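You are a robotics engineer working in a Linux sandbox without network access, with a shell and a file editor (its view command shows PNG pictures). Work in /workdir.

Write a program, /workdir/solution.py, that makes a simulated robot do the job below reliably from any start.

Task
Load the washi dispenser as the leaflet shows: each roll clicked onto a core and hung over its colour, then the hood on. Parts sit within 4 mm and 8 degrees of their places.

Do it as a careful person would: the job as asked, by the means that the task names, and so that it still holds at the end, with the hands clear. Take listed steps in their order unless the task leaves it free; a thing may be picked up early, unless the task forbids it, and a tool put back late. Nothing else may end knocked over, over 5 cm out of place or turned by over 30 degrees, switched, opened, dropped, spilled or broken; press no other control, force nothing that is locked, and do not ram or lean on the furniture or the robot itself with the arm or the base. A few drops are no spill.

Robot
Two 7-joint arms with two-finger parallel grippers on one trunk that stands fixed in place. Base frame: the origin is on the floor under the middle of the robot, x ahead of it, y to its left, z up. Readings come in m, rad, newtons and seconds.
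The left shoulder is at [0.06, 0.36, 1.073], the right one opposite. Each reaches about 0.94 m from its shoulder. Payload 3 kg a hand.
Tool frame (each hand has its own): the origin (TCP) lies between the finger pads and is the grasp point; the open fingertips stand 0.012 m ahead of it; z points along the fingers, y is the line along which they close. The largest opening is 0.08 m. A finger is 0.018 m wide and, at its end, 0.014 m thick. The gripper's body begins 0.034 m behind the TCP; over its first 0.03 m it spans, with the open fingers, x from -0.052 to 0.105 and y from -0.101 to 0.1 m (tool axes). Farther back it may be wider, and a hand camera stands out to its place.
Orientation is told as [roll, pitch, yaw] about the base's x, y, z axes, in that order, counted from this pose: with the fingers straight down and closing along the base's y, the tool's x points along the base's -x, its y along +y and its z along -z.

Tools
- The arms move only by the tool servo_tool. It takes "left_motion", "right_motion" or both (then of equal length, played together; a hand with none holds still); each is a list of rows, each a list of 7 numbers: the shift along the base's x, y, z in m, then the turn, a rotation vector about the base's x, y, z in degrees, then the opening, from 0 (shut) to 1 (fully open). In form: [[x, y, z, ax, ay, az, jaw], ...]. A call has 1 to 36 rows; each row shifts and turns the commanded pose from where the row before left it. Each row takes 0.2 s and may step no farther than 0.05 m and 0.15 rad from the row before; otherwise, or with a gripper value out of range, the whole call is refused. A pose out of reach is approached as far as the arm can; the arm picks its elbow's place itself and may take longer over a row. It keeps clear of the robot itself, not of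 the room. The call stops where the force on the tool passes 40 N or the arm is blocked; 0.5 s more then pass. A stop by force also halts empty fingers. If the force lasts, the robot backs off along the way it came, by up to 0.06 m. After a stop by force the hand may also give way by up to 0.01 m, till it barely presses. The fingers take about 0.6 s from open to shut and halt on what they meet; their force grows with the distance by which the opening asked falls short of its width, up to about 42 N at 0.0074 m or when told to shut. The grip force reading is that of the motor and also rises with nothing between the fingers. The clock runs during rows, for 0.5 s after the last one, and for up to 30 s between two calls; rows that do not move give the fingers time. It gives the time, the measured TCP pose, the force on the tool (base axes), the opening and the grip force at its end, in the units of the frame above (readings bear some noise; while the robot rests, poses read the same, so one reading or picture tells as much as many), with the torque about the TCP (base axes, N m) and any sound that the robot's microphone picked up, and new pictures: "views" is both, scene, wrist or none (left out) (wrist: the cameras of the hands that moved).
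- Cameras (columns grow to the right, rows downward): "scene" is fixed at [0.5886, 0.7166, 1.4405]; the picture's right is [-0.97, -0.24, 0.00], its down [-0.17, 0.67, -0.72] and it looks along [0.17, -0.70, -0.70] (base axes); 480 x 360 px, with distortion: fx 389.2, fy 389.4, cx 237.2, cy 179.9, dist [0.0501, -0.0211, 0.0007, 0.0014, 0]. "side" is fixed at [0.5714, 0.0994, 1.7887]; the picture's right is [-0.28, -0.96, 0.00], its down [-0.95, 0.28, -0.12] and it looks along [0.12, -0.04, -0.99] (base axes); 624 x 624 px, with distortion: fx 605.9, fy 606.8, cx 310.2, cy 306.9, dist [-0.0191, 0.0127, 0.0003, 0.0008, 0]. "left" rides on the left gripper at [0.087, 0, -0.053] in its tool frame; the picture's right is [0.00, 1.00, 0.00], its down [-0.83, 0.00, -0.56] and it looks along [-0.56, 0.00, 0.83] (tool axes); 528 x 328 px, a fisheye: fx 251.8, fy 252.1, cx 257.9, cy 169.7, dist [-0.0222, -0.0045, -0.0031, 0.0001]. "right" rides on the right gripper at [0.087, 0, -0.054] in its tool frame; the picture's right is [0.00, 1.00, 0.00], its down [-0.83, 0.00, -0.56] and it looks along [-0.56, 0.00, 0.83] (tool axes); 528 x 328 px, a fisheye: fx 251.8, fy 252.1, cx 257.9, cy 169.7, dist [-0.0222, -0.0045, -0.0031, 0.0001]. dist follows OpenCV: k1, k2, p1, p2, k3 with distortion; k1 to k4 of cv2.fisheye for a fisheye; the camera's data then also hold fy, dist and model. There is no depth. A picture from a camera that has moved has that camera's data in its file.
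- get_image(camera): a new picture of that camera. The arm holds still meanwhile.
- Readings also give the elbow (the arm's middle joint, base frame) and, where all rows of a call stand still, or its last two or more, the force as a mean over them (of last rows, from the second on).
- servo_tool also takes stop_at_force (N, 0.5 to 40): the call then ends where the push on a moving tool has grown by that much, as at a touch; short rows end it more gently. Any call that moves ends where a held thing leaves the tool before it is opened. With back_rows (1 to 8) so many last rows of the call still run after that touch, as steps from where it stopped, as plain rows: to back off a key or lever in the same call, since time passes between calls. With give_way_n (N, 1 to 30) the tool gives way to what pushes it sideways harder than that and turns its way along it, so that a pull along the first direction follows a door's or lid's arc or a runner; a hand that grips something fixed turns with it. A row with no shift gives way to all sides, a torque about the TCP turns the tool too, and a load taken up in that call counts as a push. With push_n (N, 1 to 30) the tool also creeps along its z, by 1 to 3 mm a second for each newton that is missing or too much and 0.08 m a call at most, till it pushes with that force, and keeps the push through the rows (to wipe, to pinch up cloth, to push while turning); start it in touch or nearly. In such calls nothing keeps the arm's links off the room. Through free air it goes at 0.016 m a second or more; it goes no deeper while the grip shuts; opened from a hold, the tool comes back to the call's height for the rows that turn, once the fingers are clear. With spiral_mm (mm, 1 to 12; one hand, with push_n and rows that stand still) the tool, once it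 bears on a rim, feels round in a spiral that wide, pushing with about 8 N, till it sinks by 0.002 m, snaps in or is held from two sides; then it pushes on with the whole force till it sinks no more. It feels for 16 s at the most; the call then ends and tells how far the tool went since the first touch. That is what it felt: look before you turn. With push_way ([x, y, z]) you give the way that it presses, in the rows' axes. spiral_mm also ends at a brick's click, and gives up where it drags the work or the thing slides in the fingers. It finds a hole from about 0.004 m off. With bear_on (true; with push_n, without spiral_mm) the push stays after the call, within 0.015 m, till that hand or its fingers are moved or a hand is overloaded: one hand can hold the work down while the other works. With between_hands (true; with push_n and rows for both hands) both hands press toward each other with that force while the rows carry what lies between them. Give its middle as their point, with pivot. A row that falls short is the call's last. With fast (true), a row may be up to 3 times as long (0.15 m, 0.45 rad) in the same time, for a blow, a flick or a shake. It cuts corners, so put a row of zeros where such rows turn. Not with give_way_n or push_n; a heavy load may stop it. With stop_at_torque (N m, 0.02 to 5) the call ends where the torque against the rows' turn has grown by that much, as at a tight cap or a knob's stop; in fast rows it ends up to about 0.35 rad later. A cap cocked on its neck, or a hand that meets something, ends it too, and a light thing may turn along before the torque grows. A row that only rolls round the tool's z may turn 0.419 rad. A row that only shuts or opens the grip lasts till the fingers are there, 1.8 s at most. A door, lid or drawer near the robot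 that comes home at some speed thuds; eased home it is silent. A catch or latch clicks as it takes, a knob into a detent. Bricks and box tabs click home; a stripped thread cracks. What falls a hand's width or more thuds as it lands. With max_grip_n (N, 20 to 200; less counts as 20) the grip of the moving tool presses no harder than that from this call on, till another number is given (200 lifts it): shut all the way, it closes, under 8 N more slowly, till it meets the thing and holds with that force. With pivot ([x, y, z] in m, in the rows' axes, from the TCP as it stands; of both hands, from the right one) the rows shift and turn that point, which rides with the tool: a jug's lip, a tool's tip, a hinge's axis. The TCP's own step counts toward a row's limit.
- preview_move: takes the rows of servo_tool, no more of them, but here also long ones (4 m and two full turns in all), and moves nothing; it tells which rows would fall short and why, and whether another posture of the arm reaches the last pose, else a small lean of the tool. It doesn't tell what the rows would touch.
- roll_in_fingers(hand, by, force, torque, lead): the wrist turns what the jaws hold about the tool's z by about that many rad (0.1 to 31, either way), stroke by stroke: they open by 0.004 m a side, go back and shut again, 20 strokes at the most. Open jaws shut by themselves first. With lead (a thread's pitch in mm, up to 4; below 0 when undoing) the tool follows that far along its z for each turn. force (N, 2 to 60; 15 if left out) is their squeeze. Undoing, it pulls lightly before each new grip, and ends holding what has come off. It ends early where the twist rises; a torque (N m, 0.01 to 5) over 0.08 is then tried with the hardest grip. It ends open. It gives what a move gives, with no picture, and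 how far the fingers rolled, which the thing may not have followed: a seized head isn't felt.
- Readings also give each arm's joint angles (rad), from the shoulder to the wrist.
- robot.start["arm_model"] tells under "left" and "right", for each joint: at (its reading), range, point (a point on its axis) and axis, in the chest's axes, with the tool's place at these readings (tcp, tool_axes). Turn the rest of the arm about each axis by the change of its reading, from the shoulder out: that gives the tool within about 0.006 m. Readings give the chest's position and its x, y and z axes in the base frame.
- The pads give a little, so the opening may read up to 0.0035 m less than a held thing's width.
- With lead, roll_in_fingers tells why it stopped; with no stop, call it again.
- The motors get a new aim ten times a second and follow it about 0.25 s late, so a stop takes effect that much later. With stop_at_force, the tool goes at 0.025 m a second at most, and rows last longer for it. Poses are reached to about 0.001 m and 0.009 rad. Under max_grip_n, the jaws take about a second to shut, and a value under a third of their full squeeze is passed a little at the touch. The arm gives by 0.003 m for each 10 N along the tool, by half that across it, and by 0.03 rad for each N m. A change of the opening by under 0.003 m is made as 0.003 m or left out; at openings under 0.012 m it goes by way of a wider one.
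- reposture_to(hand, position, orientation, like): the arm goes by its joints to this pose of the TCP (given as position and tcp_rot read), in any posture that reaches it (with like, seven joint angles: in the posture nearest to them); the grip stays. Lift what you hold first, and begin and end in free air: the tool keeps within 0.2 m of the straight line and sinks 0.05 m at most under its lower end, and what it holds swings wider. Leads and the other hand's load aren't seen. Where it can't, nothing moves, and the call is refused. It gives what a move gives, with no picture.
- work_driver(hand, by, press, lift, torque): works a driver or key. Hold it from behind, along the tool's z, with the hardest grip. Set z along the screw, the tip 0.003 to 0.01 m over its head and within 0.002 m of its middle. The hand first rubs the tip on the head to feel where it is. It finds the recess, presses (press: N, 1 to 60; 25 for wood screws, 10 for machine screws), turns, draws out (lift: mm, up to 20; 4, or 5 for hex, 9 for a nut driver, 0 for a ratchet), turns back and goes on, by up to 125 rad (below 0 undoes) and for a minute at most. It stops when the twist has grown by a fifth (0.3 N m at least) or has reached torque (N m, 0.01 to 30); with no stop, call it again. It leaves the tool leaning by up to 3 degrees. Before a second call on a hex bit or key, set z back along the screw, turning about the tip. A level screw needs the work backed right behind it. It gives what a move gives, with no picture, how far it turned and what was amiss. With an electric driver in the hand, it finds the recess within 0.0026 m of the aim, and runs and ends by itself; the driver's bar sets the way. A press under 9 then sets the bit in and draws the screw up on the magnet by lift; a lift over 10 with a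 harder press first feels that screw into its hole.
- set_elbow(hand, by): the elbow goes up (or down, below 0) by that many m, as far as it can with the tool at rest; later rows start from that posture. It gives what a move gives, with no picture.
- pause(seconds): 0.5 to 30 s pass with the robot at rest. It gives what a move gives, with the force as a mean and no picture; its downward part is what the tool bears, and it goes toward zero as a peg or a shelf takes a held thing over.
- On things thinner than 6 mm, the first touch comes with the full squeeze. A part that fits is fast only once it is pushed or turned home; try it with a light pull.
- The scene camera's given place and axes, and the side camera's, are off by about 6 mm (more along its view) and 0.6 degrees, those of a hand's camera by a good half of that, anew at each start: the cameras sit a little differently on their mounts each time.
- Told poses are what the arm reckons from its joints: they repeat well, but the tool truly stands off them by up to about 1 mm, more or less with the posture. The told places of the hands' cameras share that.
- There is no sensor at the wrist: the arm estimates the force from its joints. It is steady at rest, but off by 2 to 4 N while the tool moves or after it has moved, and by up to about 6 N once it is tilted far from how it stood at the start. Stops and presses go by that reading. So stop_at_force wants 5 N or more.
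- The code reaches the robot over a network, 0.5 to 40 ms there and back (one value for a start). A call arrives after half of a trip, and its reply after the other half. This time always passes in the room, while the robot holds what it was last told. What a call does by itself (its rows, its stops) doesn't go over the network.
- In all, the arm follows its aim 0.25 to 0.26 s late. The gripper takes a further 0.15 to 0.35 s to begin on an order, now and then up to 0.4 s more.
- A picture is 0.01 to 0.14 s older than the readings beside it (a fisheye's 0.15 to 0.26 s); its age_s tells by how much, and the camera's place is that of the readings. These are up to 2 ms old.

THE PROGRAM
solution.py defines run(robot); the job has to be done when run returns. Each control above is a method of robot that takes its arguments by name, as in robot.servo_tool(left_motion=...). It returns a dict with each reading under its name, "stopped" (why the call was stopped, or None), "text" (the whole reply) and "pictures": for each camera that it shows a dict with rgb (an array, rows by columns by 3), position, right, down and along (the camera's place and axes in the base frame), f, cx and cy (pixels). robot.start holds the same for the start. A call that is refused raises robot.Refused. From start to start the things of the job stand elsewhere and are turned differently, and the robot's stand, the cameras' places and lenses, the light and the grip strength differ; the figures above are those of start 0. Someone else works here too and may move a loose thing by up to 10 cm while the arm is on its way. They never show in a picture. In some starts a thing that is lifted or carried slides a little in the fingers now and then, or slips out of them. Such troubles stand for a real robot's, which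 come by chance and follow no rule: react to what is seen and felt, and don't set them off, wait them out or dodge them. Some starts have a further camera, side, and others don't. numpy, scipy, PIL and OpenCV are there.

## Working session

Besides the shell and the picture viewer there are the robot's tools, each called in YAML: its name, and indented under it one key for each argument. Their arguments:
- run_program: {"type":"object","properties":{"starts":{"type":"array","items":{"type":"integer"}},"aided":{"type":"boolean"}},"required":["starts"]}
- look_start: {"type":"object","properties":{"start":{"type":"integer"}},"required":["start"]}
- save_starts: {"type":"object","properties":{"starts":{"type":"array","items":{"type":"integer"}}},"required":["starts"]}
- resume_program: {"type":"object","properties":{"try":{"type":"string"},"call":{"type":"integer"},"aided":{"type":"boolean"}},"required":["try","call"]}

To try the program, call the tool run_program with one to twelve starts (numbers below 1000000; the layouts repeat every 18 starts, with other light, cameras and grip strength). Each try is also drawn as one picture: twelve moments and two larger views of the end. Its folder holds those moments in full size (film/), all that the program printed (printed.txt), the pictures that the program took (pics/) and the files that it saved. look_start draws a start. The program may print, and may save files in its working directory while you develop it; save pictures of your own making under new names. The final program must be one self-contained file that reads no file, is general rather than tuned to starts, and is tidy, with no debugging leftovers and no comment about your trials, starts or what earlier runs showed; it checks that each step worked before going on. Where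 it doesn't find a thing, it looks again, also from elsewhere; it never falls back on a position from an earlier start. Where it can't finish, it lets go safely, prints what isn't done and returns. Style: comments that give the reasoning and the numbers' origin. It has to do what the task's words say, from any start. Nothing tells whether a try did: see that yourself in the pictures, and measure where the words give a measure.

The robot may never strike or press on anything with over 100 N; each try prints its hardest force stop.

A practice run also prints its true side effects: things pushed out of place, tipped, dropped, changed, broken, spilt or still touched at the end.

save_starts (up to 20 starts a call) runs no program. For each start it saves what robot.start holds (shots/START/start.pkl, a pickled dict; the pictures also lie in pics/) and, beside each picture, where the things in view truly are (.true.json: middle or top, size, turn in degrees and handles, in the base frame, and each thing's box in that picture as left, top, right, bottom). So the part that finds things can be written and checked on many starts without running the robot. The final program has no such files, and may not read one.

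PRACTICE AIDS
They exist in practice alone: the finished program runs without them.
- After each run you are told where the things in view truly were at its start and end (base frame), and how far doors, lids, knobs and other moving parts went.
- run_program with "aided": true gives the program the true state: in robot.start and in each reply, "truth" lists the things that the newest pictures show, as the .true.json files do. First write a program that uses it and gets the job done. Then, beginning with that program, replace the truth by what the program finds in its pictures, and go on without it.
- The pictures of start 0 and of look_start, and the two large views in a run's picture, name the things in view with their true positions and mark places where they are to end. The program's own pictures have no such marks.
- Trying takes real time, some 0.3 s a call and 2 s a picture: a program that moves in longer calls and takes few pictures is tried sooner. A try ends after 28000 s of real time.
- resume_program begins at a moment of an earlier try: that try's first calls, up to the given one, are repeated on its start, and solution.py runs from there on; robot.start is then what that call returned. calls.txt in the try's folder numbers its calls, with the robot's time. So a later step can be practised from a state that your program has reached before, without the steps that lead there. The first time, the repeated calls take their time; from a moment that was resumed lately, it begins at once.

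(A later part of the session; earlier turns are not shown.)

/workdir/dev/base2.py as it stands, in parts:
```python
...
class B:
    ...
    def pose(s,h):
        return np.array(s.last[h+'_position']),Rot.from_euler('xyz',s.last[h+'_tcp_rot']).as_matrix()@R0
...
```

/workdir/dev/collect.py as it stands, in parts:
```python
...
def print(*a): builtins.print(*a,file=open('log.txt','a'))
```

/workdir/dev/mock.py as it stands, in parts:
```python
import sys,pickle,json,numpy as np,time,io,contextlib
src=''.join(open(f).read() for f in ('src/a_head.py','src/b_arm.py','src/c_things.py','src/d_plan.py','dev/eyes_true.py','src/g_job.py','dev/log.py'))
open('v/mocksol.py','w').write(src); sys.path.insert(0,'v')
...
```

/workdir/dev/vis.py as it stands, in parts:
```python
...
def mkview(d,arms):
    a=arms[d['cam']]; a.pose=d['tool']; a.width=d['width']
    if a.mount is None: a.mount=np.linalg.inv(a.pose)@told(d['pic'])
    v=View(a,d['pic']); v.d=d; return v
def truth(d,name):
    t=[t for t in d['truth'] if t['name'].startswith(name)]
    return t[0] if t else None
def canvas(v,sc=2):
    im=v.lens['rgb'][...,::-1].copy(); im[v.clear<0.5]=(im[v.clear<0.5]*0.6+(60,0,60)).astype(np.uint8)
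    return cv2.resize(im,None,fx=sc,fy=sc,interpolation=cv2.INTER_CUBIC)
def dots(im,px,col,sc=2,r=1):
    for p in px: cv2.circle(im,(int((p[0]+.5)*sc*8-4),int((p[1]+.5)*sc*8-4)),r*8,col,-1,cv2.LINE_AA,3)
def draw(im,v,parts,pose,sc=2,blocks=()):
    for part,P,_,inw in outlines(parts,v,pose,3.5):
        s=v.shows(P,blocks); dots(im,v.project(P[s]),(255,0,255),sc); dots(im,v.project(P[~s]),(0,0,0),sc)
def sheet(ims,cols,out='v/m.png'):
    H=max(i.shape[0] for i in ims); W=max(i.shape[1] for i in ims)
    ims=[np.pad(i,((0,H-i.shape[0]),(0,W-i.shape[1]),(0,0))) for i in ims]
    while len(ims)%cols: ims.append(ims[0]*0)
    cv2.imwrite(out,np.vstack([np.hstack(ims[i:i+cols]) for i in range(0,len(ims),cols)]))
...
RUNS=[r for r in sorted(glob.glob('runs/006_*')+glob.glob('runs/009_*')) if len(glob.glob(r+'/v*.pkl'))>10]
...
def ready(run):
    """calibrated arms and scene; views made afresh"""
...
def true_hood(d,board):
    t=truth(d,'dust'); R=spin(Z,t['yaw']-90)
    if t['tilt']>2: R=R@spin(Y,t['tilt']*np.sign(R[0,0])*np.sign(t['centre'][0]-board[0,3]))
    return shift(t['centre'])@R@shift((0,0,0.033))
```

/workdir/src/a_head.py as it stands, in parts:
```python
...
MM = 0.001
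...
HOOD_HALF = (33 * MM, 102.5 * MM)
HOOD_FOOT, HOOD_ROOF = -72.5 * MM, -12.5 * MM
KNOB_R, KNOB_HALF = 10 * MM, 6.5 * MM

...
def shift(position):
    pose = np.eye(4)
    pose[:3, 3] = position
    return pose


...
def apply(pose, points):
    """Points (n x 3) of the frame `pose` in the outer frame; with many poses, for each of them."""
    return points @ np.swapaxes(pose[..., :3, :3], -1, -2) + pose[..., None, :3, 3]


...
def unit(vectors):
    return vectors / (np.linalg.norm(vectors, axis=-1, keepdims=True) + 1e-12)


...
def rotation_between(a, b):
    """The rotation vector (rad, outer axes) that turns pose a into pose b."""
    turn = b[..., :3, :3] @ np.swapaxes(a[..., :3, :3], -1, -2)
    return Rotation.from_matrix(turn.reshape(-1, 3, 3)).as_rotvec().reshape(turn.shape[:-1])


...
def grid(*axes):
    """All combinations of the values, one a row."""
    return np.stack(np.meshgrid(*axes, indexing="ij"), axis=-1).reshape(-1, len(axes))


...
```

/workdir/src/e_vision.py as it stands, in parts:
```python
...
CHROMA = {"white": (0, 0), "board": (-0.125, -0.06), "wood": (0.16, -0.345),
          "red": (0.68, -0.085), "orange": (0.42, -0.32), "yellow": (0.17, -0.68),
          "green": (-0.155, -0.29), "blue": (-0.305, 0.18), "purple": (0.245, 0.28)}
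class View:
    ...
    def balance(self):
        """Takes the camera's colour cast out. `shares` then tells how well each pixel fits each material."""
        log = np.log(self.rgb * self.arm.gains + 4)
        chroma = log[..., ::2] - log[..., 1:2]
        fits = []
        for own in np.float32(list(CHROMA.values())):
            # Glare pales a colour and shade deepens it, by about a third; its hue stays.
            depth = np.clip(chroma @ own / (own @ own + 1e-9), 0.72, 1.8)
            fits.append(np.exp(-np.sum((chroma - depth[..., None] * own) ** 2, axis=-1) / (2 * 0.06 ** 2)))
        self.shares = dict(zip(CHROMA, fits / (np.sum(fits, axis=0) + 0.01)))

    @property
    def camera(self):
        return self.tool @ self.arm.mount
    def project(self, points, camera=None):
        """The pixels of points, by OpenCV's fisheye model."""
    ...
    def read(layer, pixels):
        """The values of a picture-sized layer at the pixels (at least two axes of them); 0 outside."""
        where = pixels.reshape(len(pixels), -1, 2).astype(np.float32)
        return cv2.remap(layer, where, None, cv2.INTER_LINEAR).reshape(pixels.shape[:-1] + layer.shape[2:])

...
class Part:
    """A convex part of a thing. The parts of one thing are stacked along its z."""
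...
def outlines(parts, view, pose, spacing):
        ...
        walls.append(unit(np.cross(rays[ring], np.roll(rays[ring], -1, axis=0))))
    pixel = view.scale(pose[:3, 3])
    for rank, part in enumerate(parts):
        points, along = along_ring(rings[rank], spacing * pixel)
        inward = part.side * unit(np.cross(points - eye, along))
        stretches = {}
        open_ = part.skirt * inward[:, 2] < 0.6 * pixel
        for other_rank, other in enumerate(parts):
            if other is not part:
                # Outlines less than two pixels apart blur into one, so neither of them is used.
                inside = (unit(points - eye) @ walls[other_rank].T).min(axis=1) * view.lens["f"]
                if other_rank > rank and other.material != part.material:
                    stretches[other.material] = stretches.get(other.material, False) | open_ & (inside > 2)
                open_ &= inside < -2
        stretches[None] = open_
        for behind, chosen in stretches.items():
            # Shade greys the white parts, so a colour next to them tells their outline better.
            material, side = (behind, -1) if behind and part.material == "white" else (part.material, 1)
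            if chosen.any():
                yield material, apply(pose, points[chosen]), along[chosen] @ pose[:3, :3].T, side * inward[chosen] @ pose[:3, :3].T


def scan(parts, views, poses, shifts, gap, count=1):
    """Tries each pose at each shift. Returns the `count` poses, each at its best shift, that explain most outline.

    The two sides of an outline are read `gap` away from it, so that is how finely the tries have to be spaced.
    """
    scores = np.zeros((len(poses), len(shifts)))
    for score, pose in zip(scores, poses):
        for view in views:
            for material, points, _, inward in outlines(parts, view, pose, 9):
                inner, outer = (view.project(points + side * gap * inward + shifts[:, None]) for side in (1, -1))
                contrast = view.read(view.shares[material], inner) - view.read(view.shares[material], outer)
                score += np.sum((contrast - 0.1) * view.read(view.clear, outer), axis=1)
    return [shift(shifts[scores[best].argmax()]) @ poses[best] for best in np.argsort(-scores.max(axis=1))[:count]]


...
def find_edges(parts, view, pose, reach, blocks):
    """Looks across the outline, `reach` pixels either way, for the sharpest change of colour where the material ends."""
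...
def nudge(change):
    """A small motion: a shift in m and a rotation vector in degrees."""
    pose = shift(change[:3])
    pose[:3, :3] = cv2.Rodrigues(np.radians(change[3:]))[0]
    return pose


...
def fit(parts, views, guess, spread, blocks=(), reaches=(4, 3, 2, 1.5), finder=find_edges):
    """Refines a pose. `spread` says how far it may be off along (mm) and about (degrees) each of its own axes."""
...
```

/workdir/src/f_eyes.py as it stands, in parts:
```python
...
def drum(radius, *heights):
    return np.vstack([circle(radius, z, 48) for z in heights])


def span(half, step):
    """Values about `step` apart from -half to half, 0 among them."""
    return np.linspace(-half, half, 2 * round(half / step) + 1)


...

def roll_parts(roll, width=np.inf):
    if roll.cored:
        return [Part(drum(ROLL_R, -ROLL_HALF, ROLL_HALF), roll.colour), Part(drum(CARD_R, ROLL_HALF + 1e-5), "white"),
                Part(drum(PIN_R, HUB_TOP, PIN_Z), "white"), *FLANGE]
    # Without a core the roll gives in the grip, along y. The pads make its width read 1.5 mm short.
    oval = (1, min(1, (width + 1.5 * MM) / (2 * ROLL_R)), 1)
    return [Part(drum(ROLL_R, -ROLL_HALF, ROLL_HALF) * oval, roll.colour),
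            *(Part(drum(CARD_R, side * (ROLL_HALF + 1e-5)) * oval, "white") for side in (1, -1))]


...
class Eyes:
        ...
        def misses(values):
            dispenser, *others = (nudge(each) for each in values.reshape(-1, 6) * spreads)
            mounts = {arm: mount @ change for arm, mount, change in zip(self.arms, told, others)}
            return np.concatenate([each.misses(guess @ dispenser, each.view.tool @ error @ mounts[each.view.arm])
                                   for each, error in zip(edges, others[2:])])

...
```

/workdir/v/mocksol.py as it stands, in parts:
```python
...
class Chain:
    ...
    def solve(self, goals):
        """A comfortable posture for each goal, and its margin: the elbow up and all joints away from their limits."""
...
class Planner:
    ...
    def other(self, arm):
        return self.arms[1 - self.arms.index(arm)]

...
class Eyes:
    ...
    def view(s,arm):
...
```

View /workdir/v/m.png

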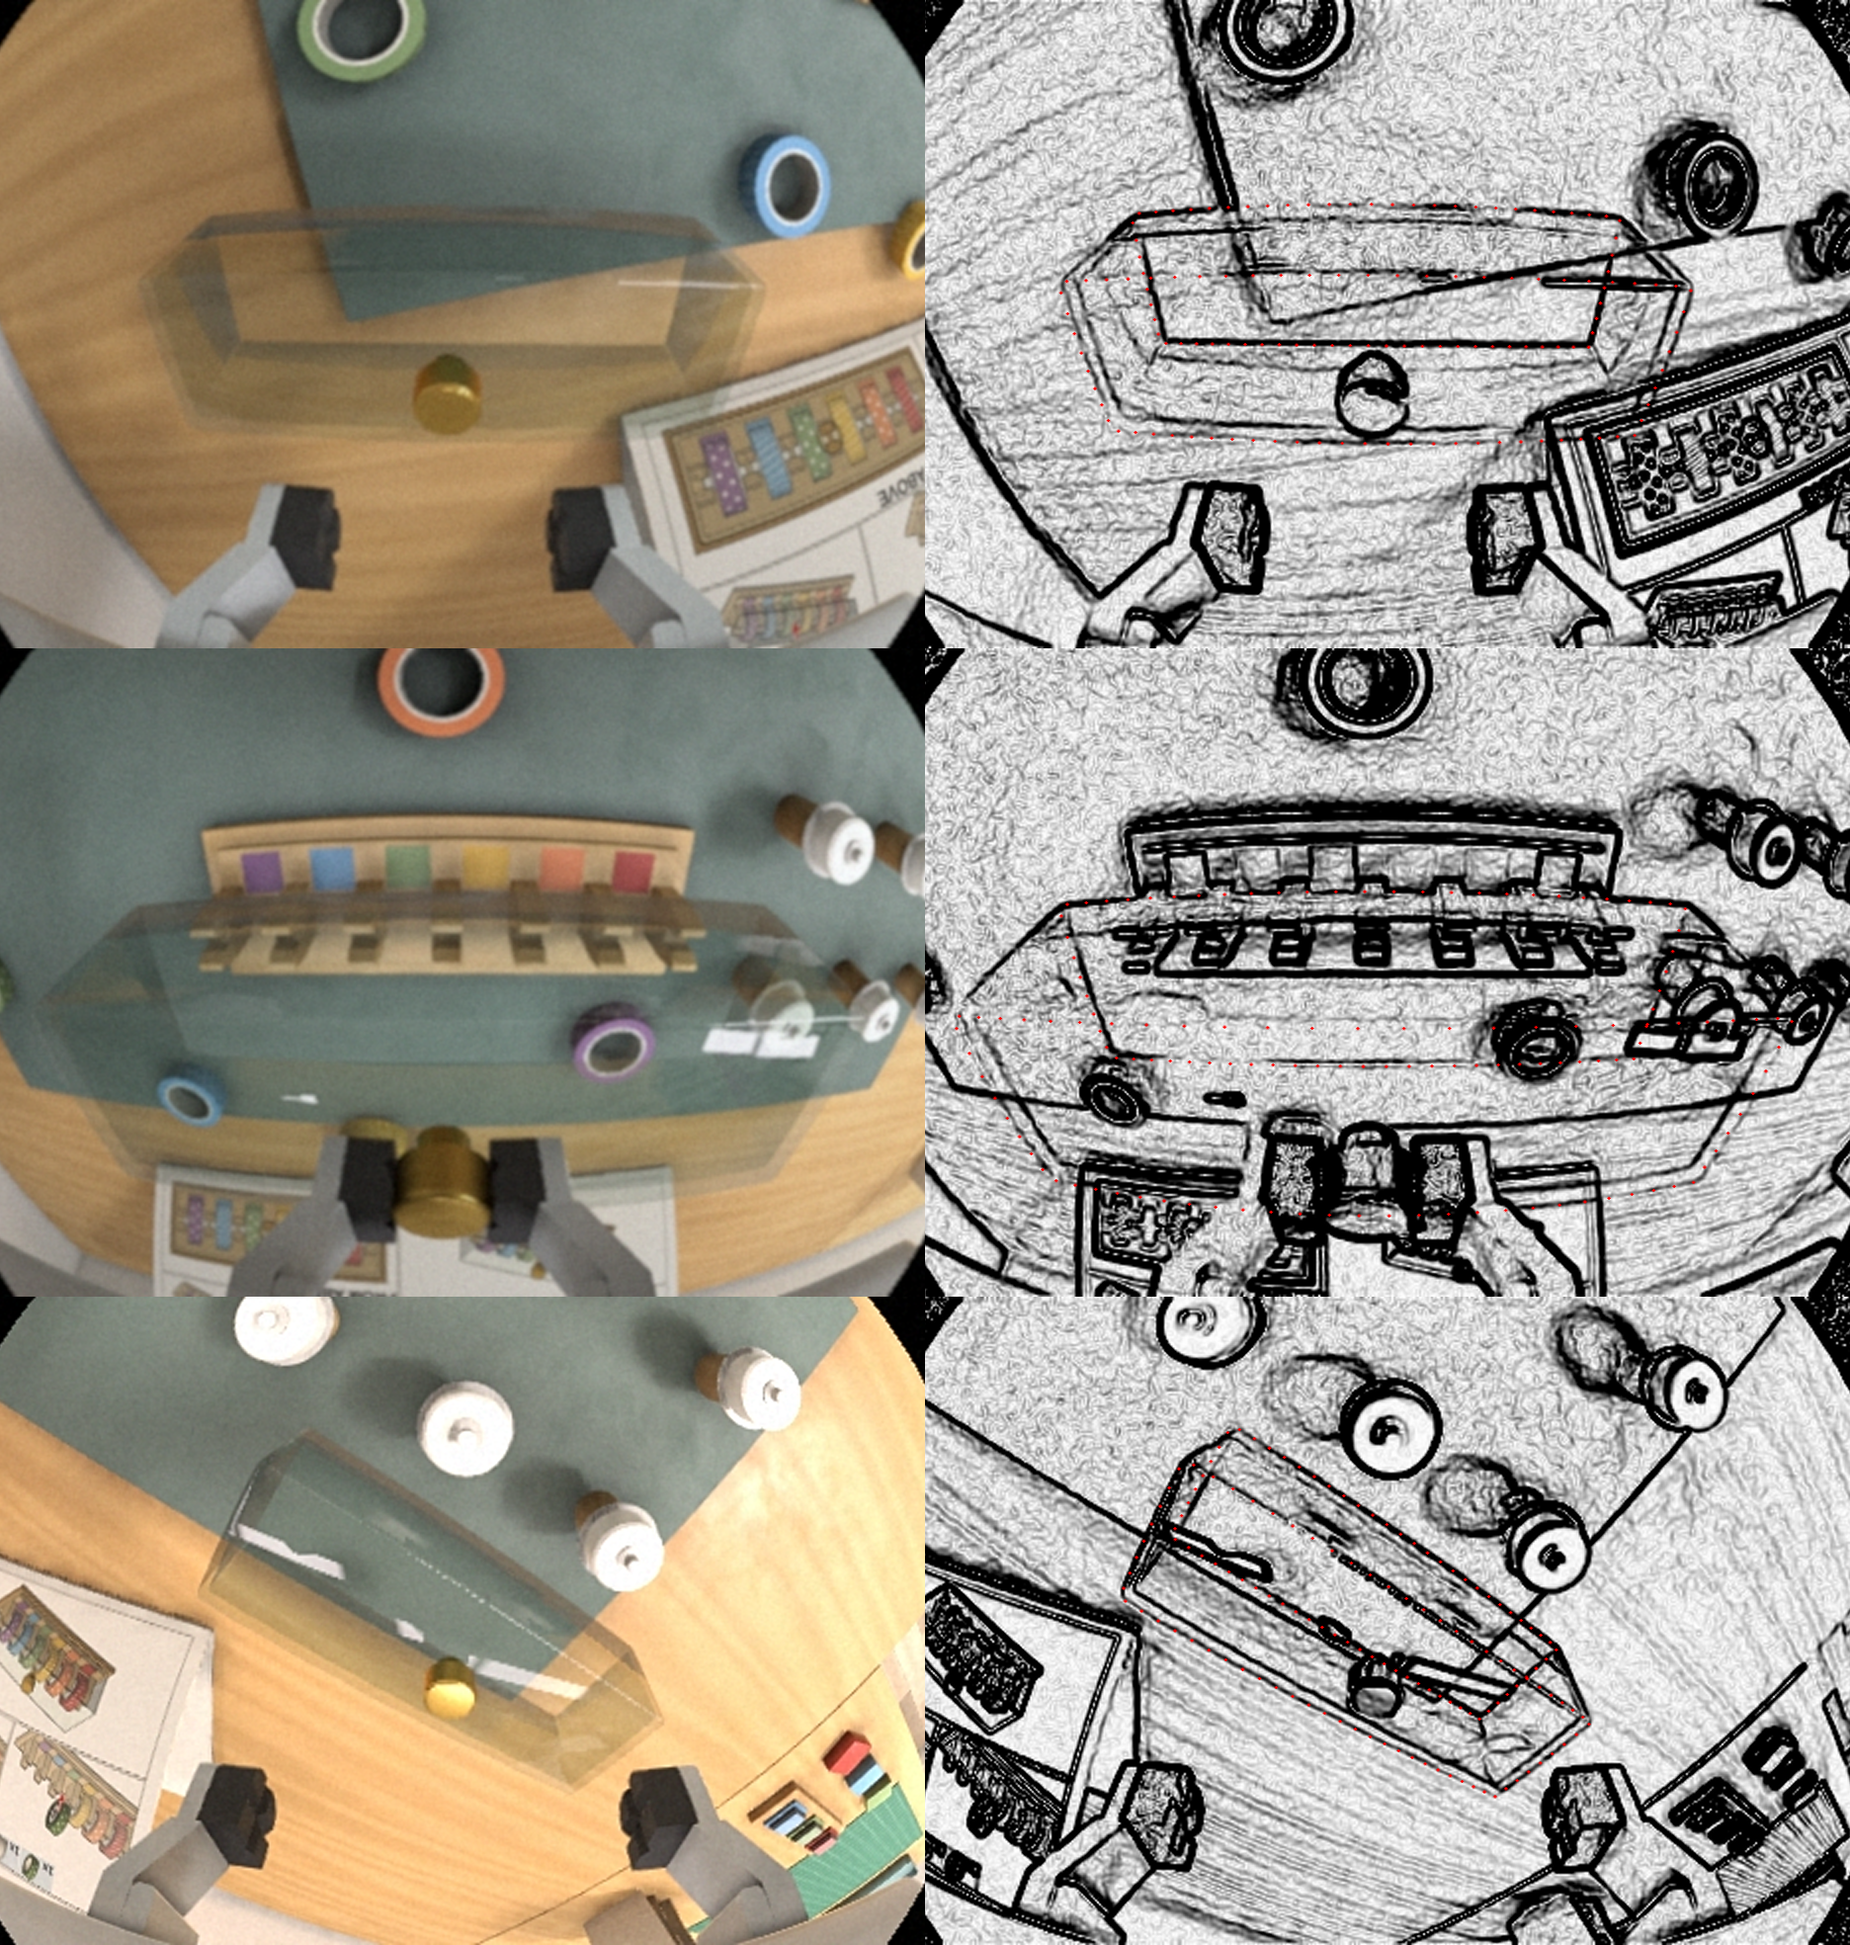

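```bash
cd /workdir && python - <<'EOF'
s=open('src/e_vision.py').read()
s=s.replace('''        self.shares = dict(zip(CHROMA, fits / (np.sum(fits, axis=0) + 0.01)))
''','''        self.shares = dict(zip(CHROMA, fits / (np.sum(fits, axis=0) + 0.01)))
        # A clear wall has no colour, but dims what is behind it by a tenth or so: only steps in this layer mean anything.
        self.shares["glass"] = -6 * log.mean(axis=-1)
''')
s=s.replace('''            if other is not part:
                # Outlines less than two pixels apart blur into one, so neither of them is used.
                inside = (unit(points - eye) @ walls[other_rank].T).min(axis=1) * view.lens["f"]
                if other_rank > rank and other.material != part.material:
''','''            # Outlines less than two pixels apart blur into one, so neither of them is used.
            inside = (unit(points - eye) @ walls[other_rank].T).min(axis=1) * view.lens["f"]
            if other.material == "glass":
                open_ &= (inside > 2) | (other_rank >= rank)        # it hides nothing
            elif other is not part:
                if other_rank > rank and other.material != part.material:
''')
s=s.replace("score += np.sum((contrast - 0.1) * view.read(view.clear, outer), axis=1)","score += np.sum((np.clip(contrast, -1, 1) - 0.1) * view.read(view.clear, outer), axis=1)")
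open('src/e_vision.py','w').write(s)
s=open('src/f_eyes.py').read()
s=s.replace('''

def roll_parts''','''KNOB_PARTS = [Part(drum(KNOB_R, -KNOB_HALF, KNOB_HALF), "yellow"), Part(drum(STEM_R, HOOD_ROOF, -KNOB_HALF), "yellow")]
# The eye looks through two walls of the hood, but through only one where it sees out of the open bottom.
HOOD_PARTS = [Part(box(HOOD_HALF, HOOD_FOOT, HOOD_ROOF), "glass"), Part(box(HOOD_HALF, HOOD_FOOT), "glass", -1), *KNOB_PARTS]


def roll_parts''').replace('''def span(''','''def box(half, *heights):
    return grid((-half[0], half[0]), (-half[1], half[1]), heights)


def span(''')
open('src/f_eyes.py','w').write(s)
s=open('src/a_head.py').read()
s=s.replace("KNOB_R, KNOB_HALF = 10 * MM, 6.5 * MM","KNOB_R, KNOB_HALF, STEM_R = 10 * MM, 6.5 * MM, 6 * MM")
open('src/a_head.py','w').write(s)
EOF
cat > v/t7.py <<'EOF'
exec(open('dev/vis.py').read())
ims=[];kn=[]
for run,i in ((RUNS[8],17),(RUNS[8],19),(RUNS[6],17),(RUNS[6],19),(RUNS[7],17),(RUNS[7],19)):
    arms,D,eyes=ready(run); d=D[i]; v=mkview(d,arms); H=true_hood(d,eyes.scene.board)
    f=fit(HOOD_PARTS,[v],H,(3,3,3,2,2,2),(),(6,4,3,2,1.5)); print(((f.pose[:3,3]-H[:3,3])*1000).round(1),np.degrees(rotation_between(H,f.pose)).round(1),f.agreement,f.sight)
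    im=canvas(v,2); draw(im,v,HOOD_PARTS,f.pose,2); 
    E=find_edges(HOOD_PARTS,v,f.pose,2,()); px=v.project(apply(f.pose,E.points))-E.normals*E.misses(f.pose)[:,None]; dots(im,px,(0,255,0))
    if len(ims)<4: ims.append(im[:,60:-60])
    im=cv2.resize(v.lens['rgb'][...,::-1],None,fx=5,fy=5,interpolation=cv2.INTER_CUBIC); draw(im,v,KNOB_PARTS,f.pose,5); p=(v.project(f.pose[:3,3])*5).astype(int); kn.append(im[p[1]-200:p[1]+130,p[0]-156:p[0]+156])
ims+=[np.hstack(kn[:3]),np.hstack(kn[3:])]
sheet(ims,2)
EOF
export OMP_NUM_THREADS=1 OPENBLAS_NUM_THREADS=1; python v/t7.py
```

```text
[ 1.8 -0.4 -2.1] [0.9 1.  0.3] 0.8444444444444444 1.0
[ 1.4 -0.  -0.8] [0.6 1.3 0.4] 0.6710963455149501 0.8026666666666666
[ 0.8  0.3 -1.4] [-0.3  0.8 -0.1] 0.7225609756097561 0.9534883720930233
[ 3.  -0.6 -1. ] [-0.4  2.4 -0. ] 0.7341269841269841 0.6666666666666666
[ 1.7 -0.7 -1.4] [-0.1  1.6  0.2] 0.75 0.8788732394366198
[ 2.  -0.5 -1.6] [-0.2  1.1  0.3] 0.7735849056603774 0.7047872340425532
```

View /workdir/v/m.png

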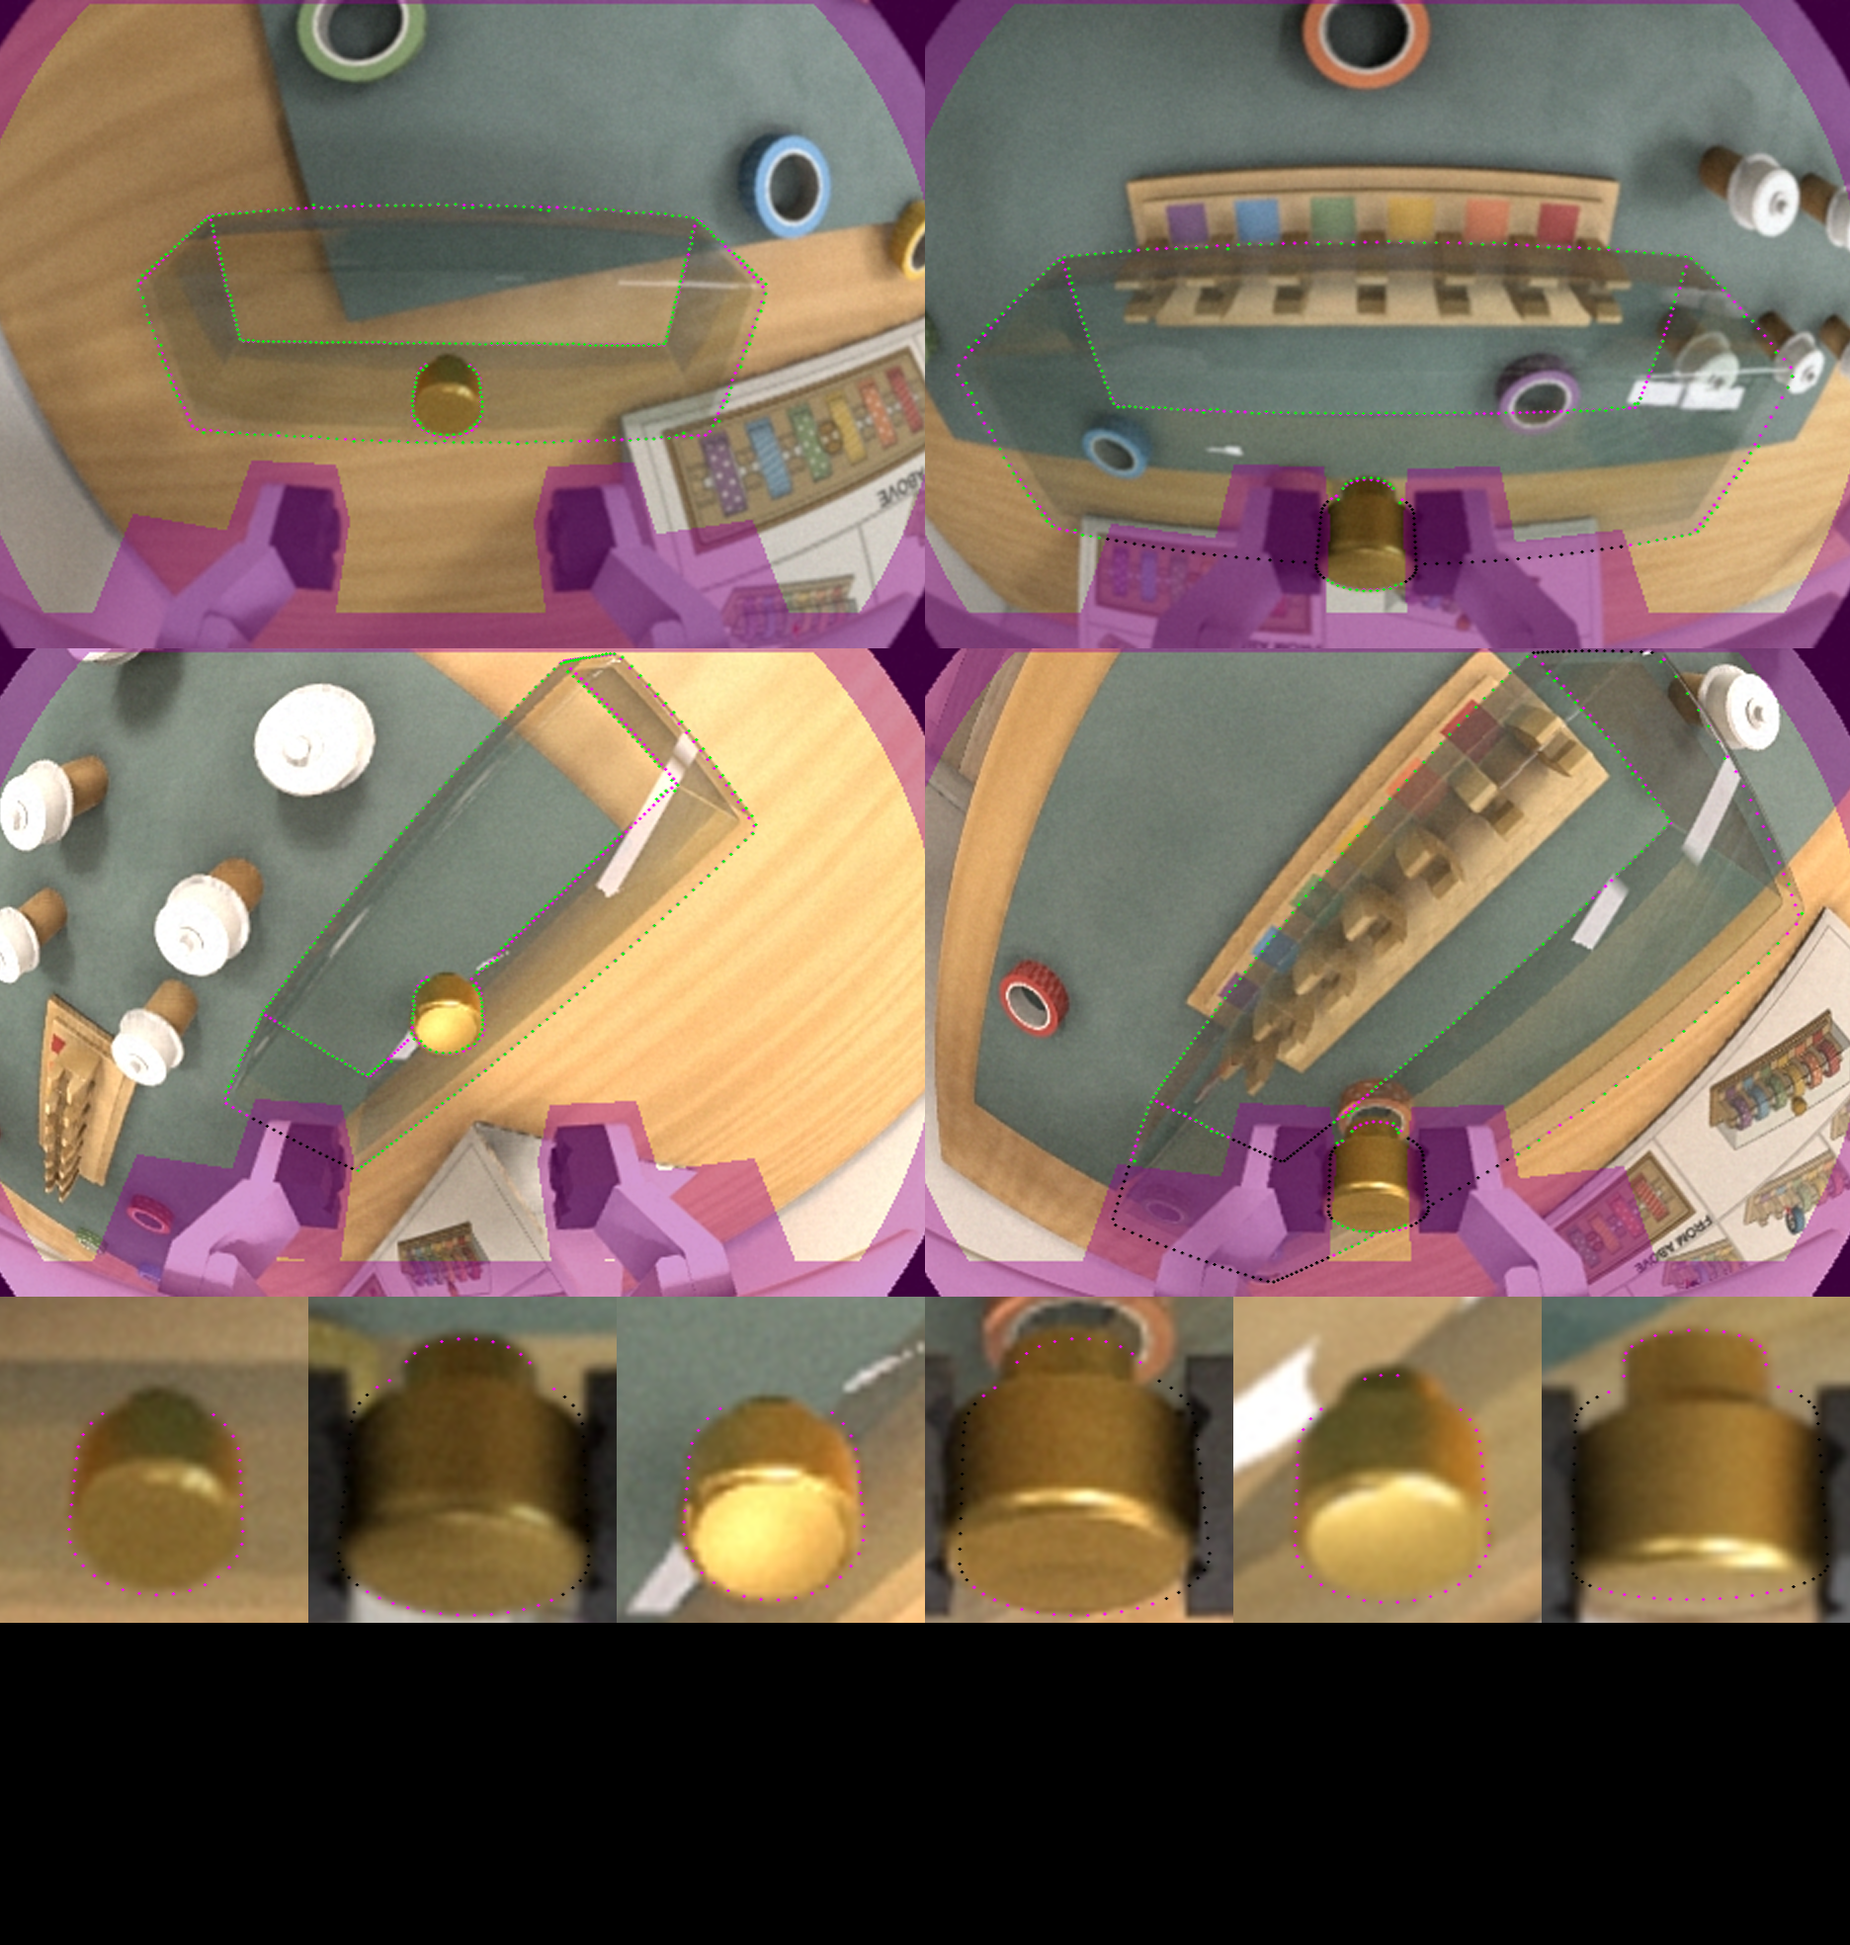

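```bash
cd /workdir && cat > v/t8.py <<'EOF'
exec(open('dev/vis.py').read())
dim=np.array([33,102.5,-72.5,-12.5,31,100.5,10,6.5,-6.5,6.])
def parts(d):
    d=d*MM
    return [Part(box(d[:2],d[2],d[3]),"glass"),Part(box(d[4:6],d[2]),"glass",-1),Part(drum(d[6],d[8],d[7]),"yellow"),Part(drum(d[9],d[3],d[8]),"yellow")]
S=[]
for run in RUNS:
    arms,D,eyes=ready(run)
    for d in D:
        if ('cover' in d['tag'] or '_do' in d['tag']) and truth(d,'dust'):
            t=truth(d,'dust'); 
            if t['tilt']>0 : continue
            v=mkview(d,arms); v.shares={k:v.shares[k] for k in('glass','yellow')}; H=true_hood(d,eyes.scene.board)
            if t['foot_top_z'][0] in (0.749,0.74,0.756): H[2,3]=t['foot_top_z'][0]+0.0725
            else: H[2,3]=np.mean(t['foot_top_z'])+0.0725-0.0397
            S.append([v,H,H,d['width']<0.03,run[5:]+d['tag']])
print(len(S))
for it in range(4):
    A=np.eye(10)*1e-3; b=np.zeros(10); R=[]
    for s in S:
        v,H,P0,held,tag=s
        f=fit(parts(dim),[v],H,(0.7,0.7,0.7,0.3,0.3,0.5),(),(4,3,2,1.5))
        if f.sight<0.4: continue
        E=find_edges(parts(dim),v,f.pose,2,()); P=E.points.copy(); m0=E.misses(f.pose); p=P*1000; r=np.hypot(p[:,0],p[:,1])
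        knob=r<12; head=knob&(r>8); stem=knob&~head
        outer=~knob&((np.abs(np.abs(p[:,0])-dim[0])<0.01)|(np.abs(np.abs(p[:,1])-dim[1])<0.01)); inner=~knob&~outer
        u=((p[:,2]-dim[2])/(dim[3]-dim[2])); w=(p[:,2]-dim[8])/(dim[7]-dim[8]); rad=P*(1,1,0)/r[:,None]*1000; ws=(p[:,2]-dim[3])/(dim[8]-dim[3])
        c=lambda m:m[:,None]
        dirs=[c(outer)*p*X/dim[0],c(outer)*p*Y/dim[1],c(~knob*(1-u))*Z,c(~knob*u+stem*(1-ws))*Z,c(inner)*p*X/dim[4],c(inner)*p*Y/dim[5],c(head)*rad,c(head*w)*Z,c(head*(1-w))*Z,c(stem)*rad]
        J=[]
        for dd in dirs: E.points=P+dd*1e-4; J.append((E.misses(f.pose)-m0)*10)
        E.points=P
        K=np.array([(E.misses(f.pose@nudge(a*(1e-4,1e-4,1e-4,.1,.1,.1)))-m0)*10 for a in np.eye(6)]).T; J=np.array(J).T
        wt=1/np.sqrt(0.5**2+m0**2)/2
        rel=np.linalg.inv(H)@f.pose; e=np.r_[rel[:3,3]*1000,np.degrees(rotation_between(np.eye(4),rel))]; sig=np.array([.6,.6,.6,.3 if held else .15,.3 if held else .15,.4])
        J2=np.vstack([J*wt[:,None],np.zeros((6,10))]); K2=np.vstack([K*wt[:,None],np.diag(1/sig)]); rr=np.r_[m0*wt,e/sig]
        Pm=np.eye(len(rr))-K2@np.linalg.pinv(K2); A+=J2.T@Pm@J2; b+=J2.T@Pm@rr
        g=fit(parts(dim),[v],H,(3,3,3,2,2,2),(),(4,3,2,1.5)); rel=np.linalg.inv(H)@g.pose
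        R.append([*((g.pose@shift((0,0,-0.0725))-H@shift((0,0,-0.0725)))[:3,3]*1000),*np.degrees(rotation_between(H,g.pose)),g.agreement,held])
    R=np.array(R)
    for h in (0,1): print('  held',h,R[R[:,-1]==h].mean(0).round(2),R[R[:,-1]==h].std(0).round(2))
    dim=dim-np.linalg.solve(A,b); print(dim.round(2))
EOF
export OMP_NUM_THREADS=1 OPENBLAS_NUM_THREADS=1; time python v/t8.py
```

```text
221
  held 0 [ 1.14  0.37 -1.06 -0.05 -0.23  0.    0.76  0.  ] [1.56 1.94 1.14 0.53 0.61 0.35 0.13 0.  ]
  held 1 [ 0.35  0.66 -0.01 -0.22 -0.45  0.03  0.62  1.  ] [0.57 0.47 0.4  0.32 0.42 0.26 0.1  0.  ]
[ 32.8  102.09 -71.59 -12.6   30.84 100.06   9.78   6.43  -5.35   5.96]
  held 0 [ 0.32  0.31 -0.42 -0.03 -0.06 -0.01  0.78  0.  ] [1.14 1.42 1.02 0.5  0.49 0.34 0.13 0.  ]
  held 1 [-0.23  0.77  0.26 -0.13  0.09  0.07  0.65  1.  ] [0.58 0.43 0.34 0.28 0.27 0.23 0.1  0.  ]
[ 32.79 102.1  -71.42 -12.7   30.81 100.06   9.7    6.45  -5.06   5.86]
  held 0 [ 0.2   0.31 -0.33 -0.02 -0.01 -0.01  0.77  0.  ] [1.11 1.33 1.02 0.45 0.47 0.33 0.13 0.  ]
  held 1 [-0.31  0.74  0.29 -0.12  0.19  0.07  0.65  1.  ] [0.59 0.45 0.33 0.27 0.25 0.23 0.09 0.  ]
[ 32.81 102.12 -71.37 -12.76  30.79 100.07   9.67   6.47  -4.98   5.79]
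  held 0 [ 0.17  0.3  -0.31 -0.02  0.   -0.01  0.77  0.  ] [1.13 1.34 1.04 0.46 0.47 0.33 0.13 0.  ]
  held 1 [-0.31  0.73  0.29 -0.11  0.19  0.08  0.65  1.  ] [0.6  0.46 0.33 0.26 0.25 0.23 0.09 0.  ]
[ 32.82 102.14 -71.34 -12.8   30.77 100.07   9.64   6.49  -4.95   5.76]
real	0m45.372s
user	0m42.864s
sys	0m1.914s
```

```bash
cd /workdir && ls runs/006_start2 | grep -v pkl; grep -h "truth " runs/006_start2/printed.txt | head -40; grep -ho "\['.*" runs/006_*/printed.txt | sed 's/[0-9.]\+/N/g' | sort | uniq -c | sort -rn | head -20; grep -h "truth " runs/009_*/log.txt | head -30
```

```text
calls.txt
film
film.png
pics
printed.txt
solution.py
   truth red washi roll [0.77, 0.096, 0.756] -> [0.68, 0.396, 0.839] 63.0 0
   truth red washi roll [0.68, 0.396, 0.839] -> [0.679, 0.396, 0.79] 64.0 0
   truth red washi roll [0.679, 0.396, 0.79] -> [0.54, -0.006, 0.819] 0.0 90
   truth red washi roll [0.54, -0.006, 0.819] -> [0.537, -0.005, 0.771] 0.0 90
   truth red washi roll [0.537, -0.005, 0.771] -> [0.64, 0.153, 0.834] -1.0 90
   truth red washi roll [0.64, 0.153, 0.834] -> [0.64, 0.153, 0.786] 0.0 90
   truth orange washi roll [0.549, -0.235, 0.756] -> [0.59, 0.396, 0.839] 120.0 0
   truth orange washi roll [0.59, 0.396, 0.839] -> [0.589, 0.397, 0.79] 118.0 0
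   truth orange washi roll [0.589, 0.397, 0.79] -> [0.541, -0.006, 0.818] -180.0 90
   truth orange washi roll [0.541, -0.006, 0.818] -> [0.537, -0.005, 0.771] -180.0 90
   truth orange washi roll [0.537, -0.005, 0.771] -> [0.64, 0.122, 0.834] -180.0 90
   truth orange washi roll [0.64, 0.122, 0.834] -> [0.639, 0.121, 0.786] -180.0 90
   truth yellow washi roll [0.659, -0.177, 0.756] -> [0.59, 0.24, 0.839] 43.0 0
   truth yellow washi roll [0.59, 0.24, 0.839] -> [0.59, 0.24, 0.79] 43.0 0
   truth yellow washi roll [0.59, 0.24, 0.79] -> [0.541, -0.025, 0.819] -1.0 90
   truth yellow washi roll [0.541, -0.025, 0.819] -> [0.536, -0.025, 0.771] 0.0 90
   truth yellow washi roll [0.536, -0.025, 0.771] -> [0.64, 0.091, 0.834] 0.0 90
   truth yellow washi roll [0.64, 0.091, 0.834] -> [0.64, 0.091, 0.786] 0.0 90
   truth green washi roll [0.68, -0.246, 0.756] -> [0.704, -0.199, 0.757] 91.0 0
   truth green washi roll [0.704, -0.199, 0.757] -> [0.711, -0.185, 0.756] 91.0 0
   truth green washi roll [0.711, -0.185, 0.756] -> [0.59, 0.317, 0.838] 121.0 0
   truth green washi roll [0.59, 0.317, 0.838] -> [0.589, 0.318, 0.79] 121.0 0
   truth green washi roll [0.589, 0.318, 0.79] -> [0.54, -0.005, 0.819] 0.0 90
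   truth green washi roll [0.54, -0.005, 0.819] -> [0.541, -0.005, 0.771] 0.0 90
   truth green washi roll [0.541, -0.005, 0.771] -> [0.64, 0.06, 0.834] 0.0 90
   truth green washi roll [0.64, 0.06, 0.834] -> [0.64, 0.06, 0.786] 0.0 90
   truth blue washi roll [0.56, 0.098, 0.756] -> [0.68, 0.319, 0.838] -39.0 0
   truth blue washi roll [0.68, 0.319, 0.838] -> [0.679, 0.318, 0.79] -39.0 0
   truth blue washi roll [0.679, 0.318, 0.79] -> [0.54, -0.025, 0.819] 1.0 90
   truth blue washi roll [0.54, -0.025, 0.819] -> [0.537, -0.026, 0.771] 0.0 90
   truth blue washi roll [0.537, -0.026, 0.771] -> [0.64, 0.028, 0.834] 0.0 90
   truth blue washi roll [0.64, 0.028, 0.834] -> [0.64, 0.028, 0.786] 0.0 90
   truth purple washi roll [0.602, -0.383, 0.747] -> [0.681, 0.24, 0.839] 143.0 0
   truth purple washi roll [0.681, 0.24, 0.839] -> [0.679, 0.24, 0.79] 142.0 0
   truth purple washi roll [0.679, 0.24, 0.79] -> [0.54, -0.025, 0.819] 180.0 90
   truth purple washi roll [0.54, -0.025, 0.819] -> [0.538, -0.025, 0.771] 180.0 90
   truth purple washi roll [0.538, -0.025, 0.771] -> [0.64, -0.003, 0.834] 180.0 90
   truth purple washi roll [0.64, -0.003, 0.834] -> [0.64, -0.003, 0.786] 180.0 90
   truth dust hood [0.818, -0.132, 0.786] -> [0.64, 0.074, 0.86] 90.0 1
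   truth dust hood [0.641, 0.076, 0.86] -> [0.64, 0.075, 0.811] 90.0 1
      4 ['right hand out of reach, approached as far as the arm can: row N (row N: the arm would mee', "right joints allow a turn about the tool's z of: [N, -N]"]
   truth dust hood [0.756, 0.265, 0.788] -> [0.64, -0.025, 0.861] 90.0 0
   truth dust hood [0.841, 0.103, 0.788] -> [0.689, -0.025, 0.861] 90.0 0
   truth dust hood [0.742, -0.34, 0.785] -> [0.59, -0.025, 0.861] 90.0 1
   truth dust hood [0.778, 0.17, 0.788] -> [0.64, -0.025, 0.861] -90.0 0
   truth dust hood [0.491, 0.003, 0.788] -> [0.64, 0.075, 0.861] -90.0 1
   truth dust hood [0.775, 0.171, 0.788] -> [0.638, 0.075, 0.861] 90.0 0
   truth dust hood [0.7, 0.025, 0.788] -> [0.59, 0.024, 0.86] -90.0 0
   truth dust hood [0.734, -0.112, 0.784] -> [0.541, -0.025, 0.861] 89.0 0
   truth dust hood [0.537, 0.088, 0.788] -> [0.64, 0.075, 0.861] 90.0 0
   truth dust hood [0.81, 0.16, 0.787] -> [0.64, 0.074, 0.86] -90.0 2
   truth dust hood [0.836, 0.072, 0.788] -> [0.691, 0.075, 0.861] -90.0 0
```

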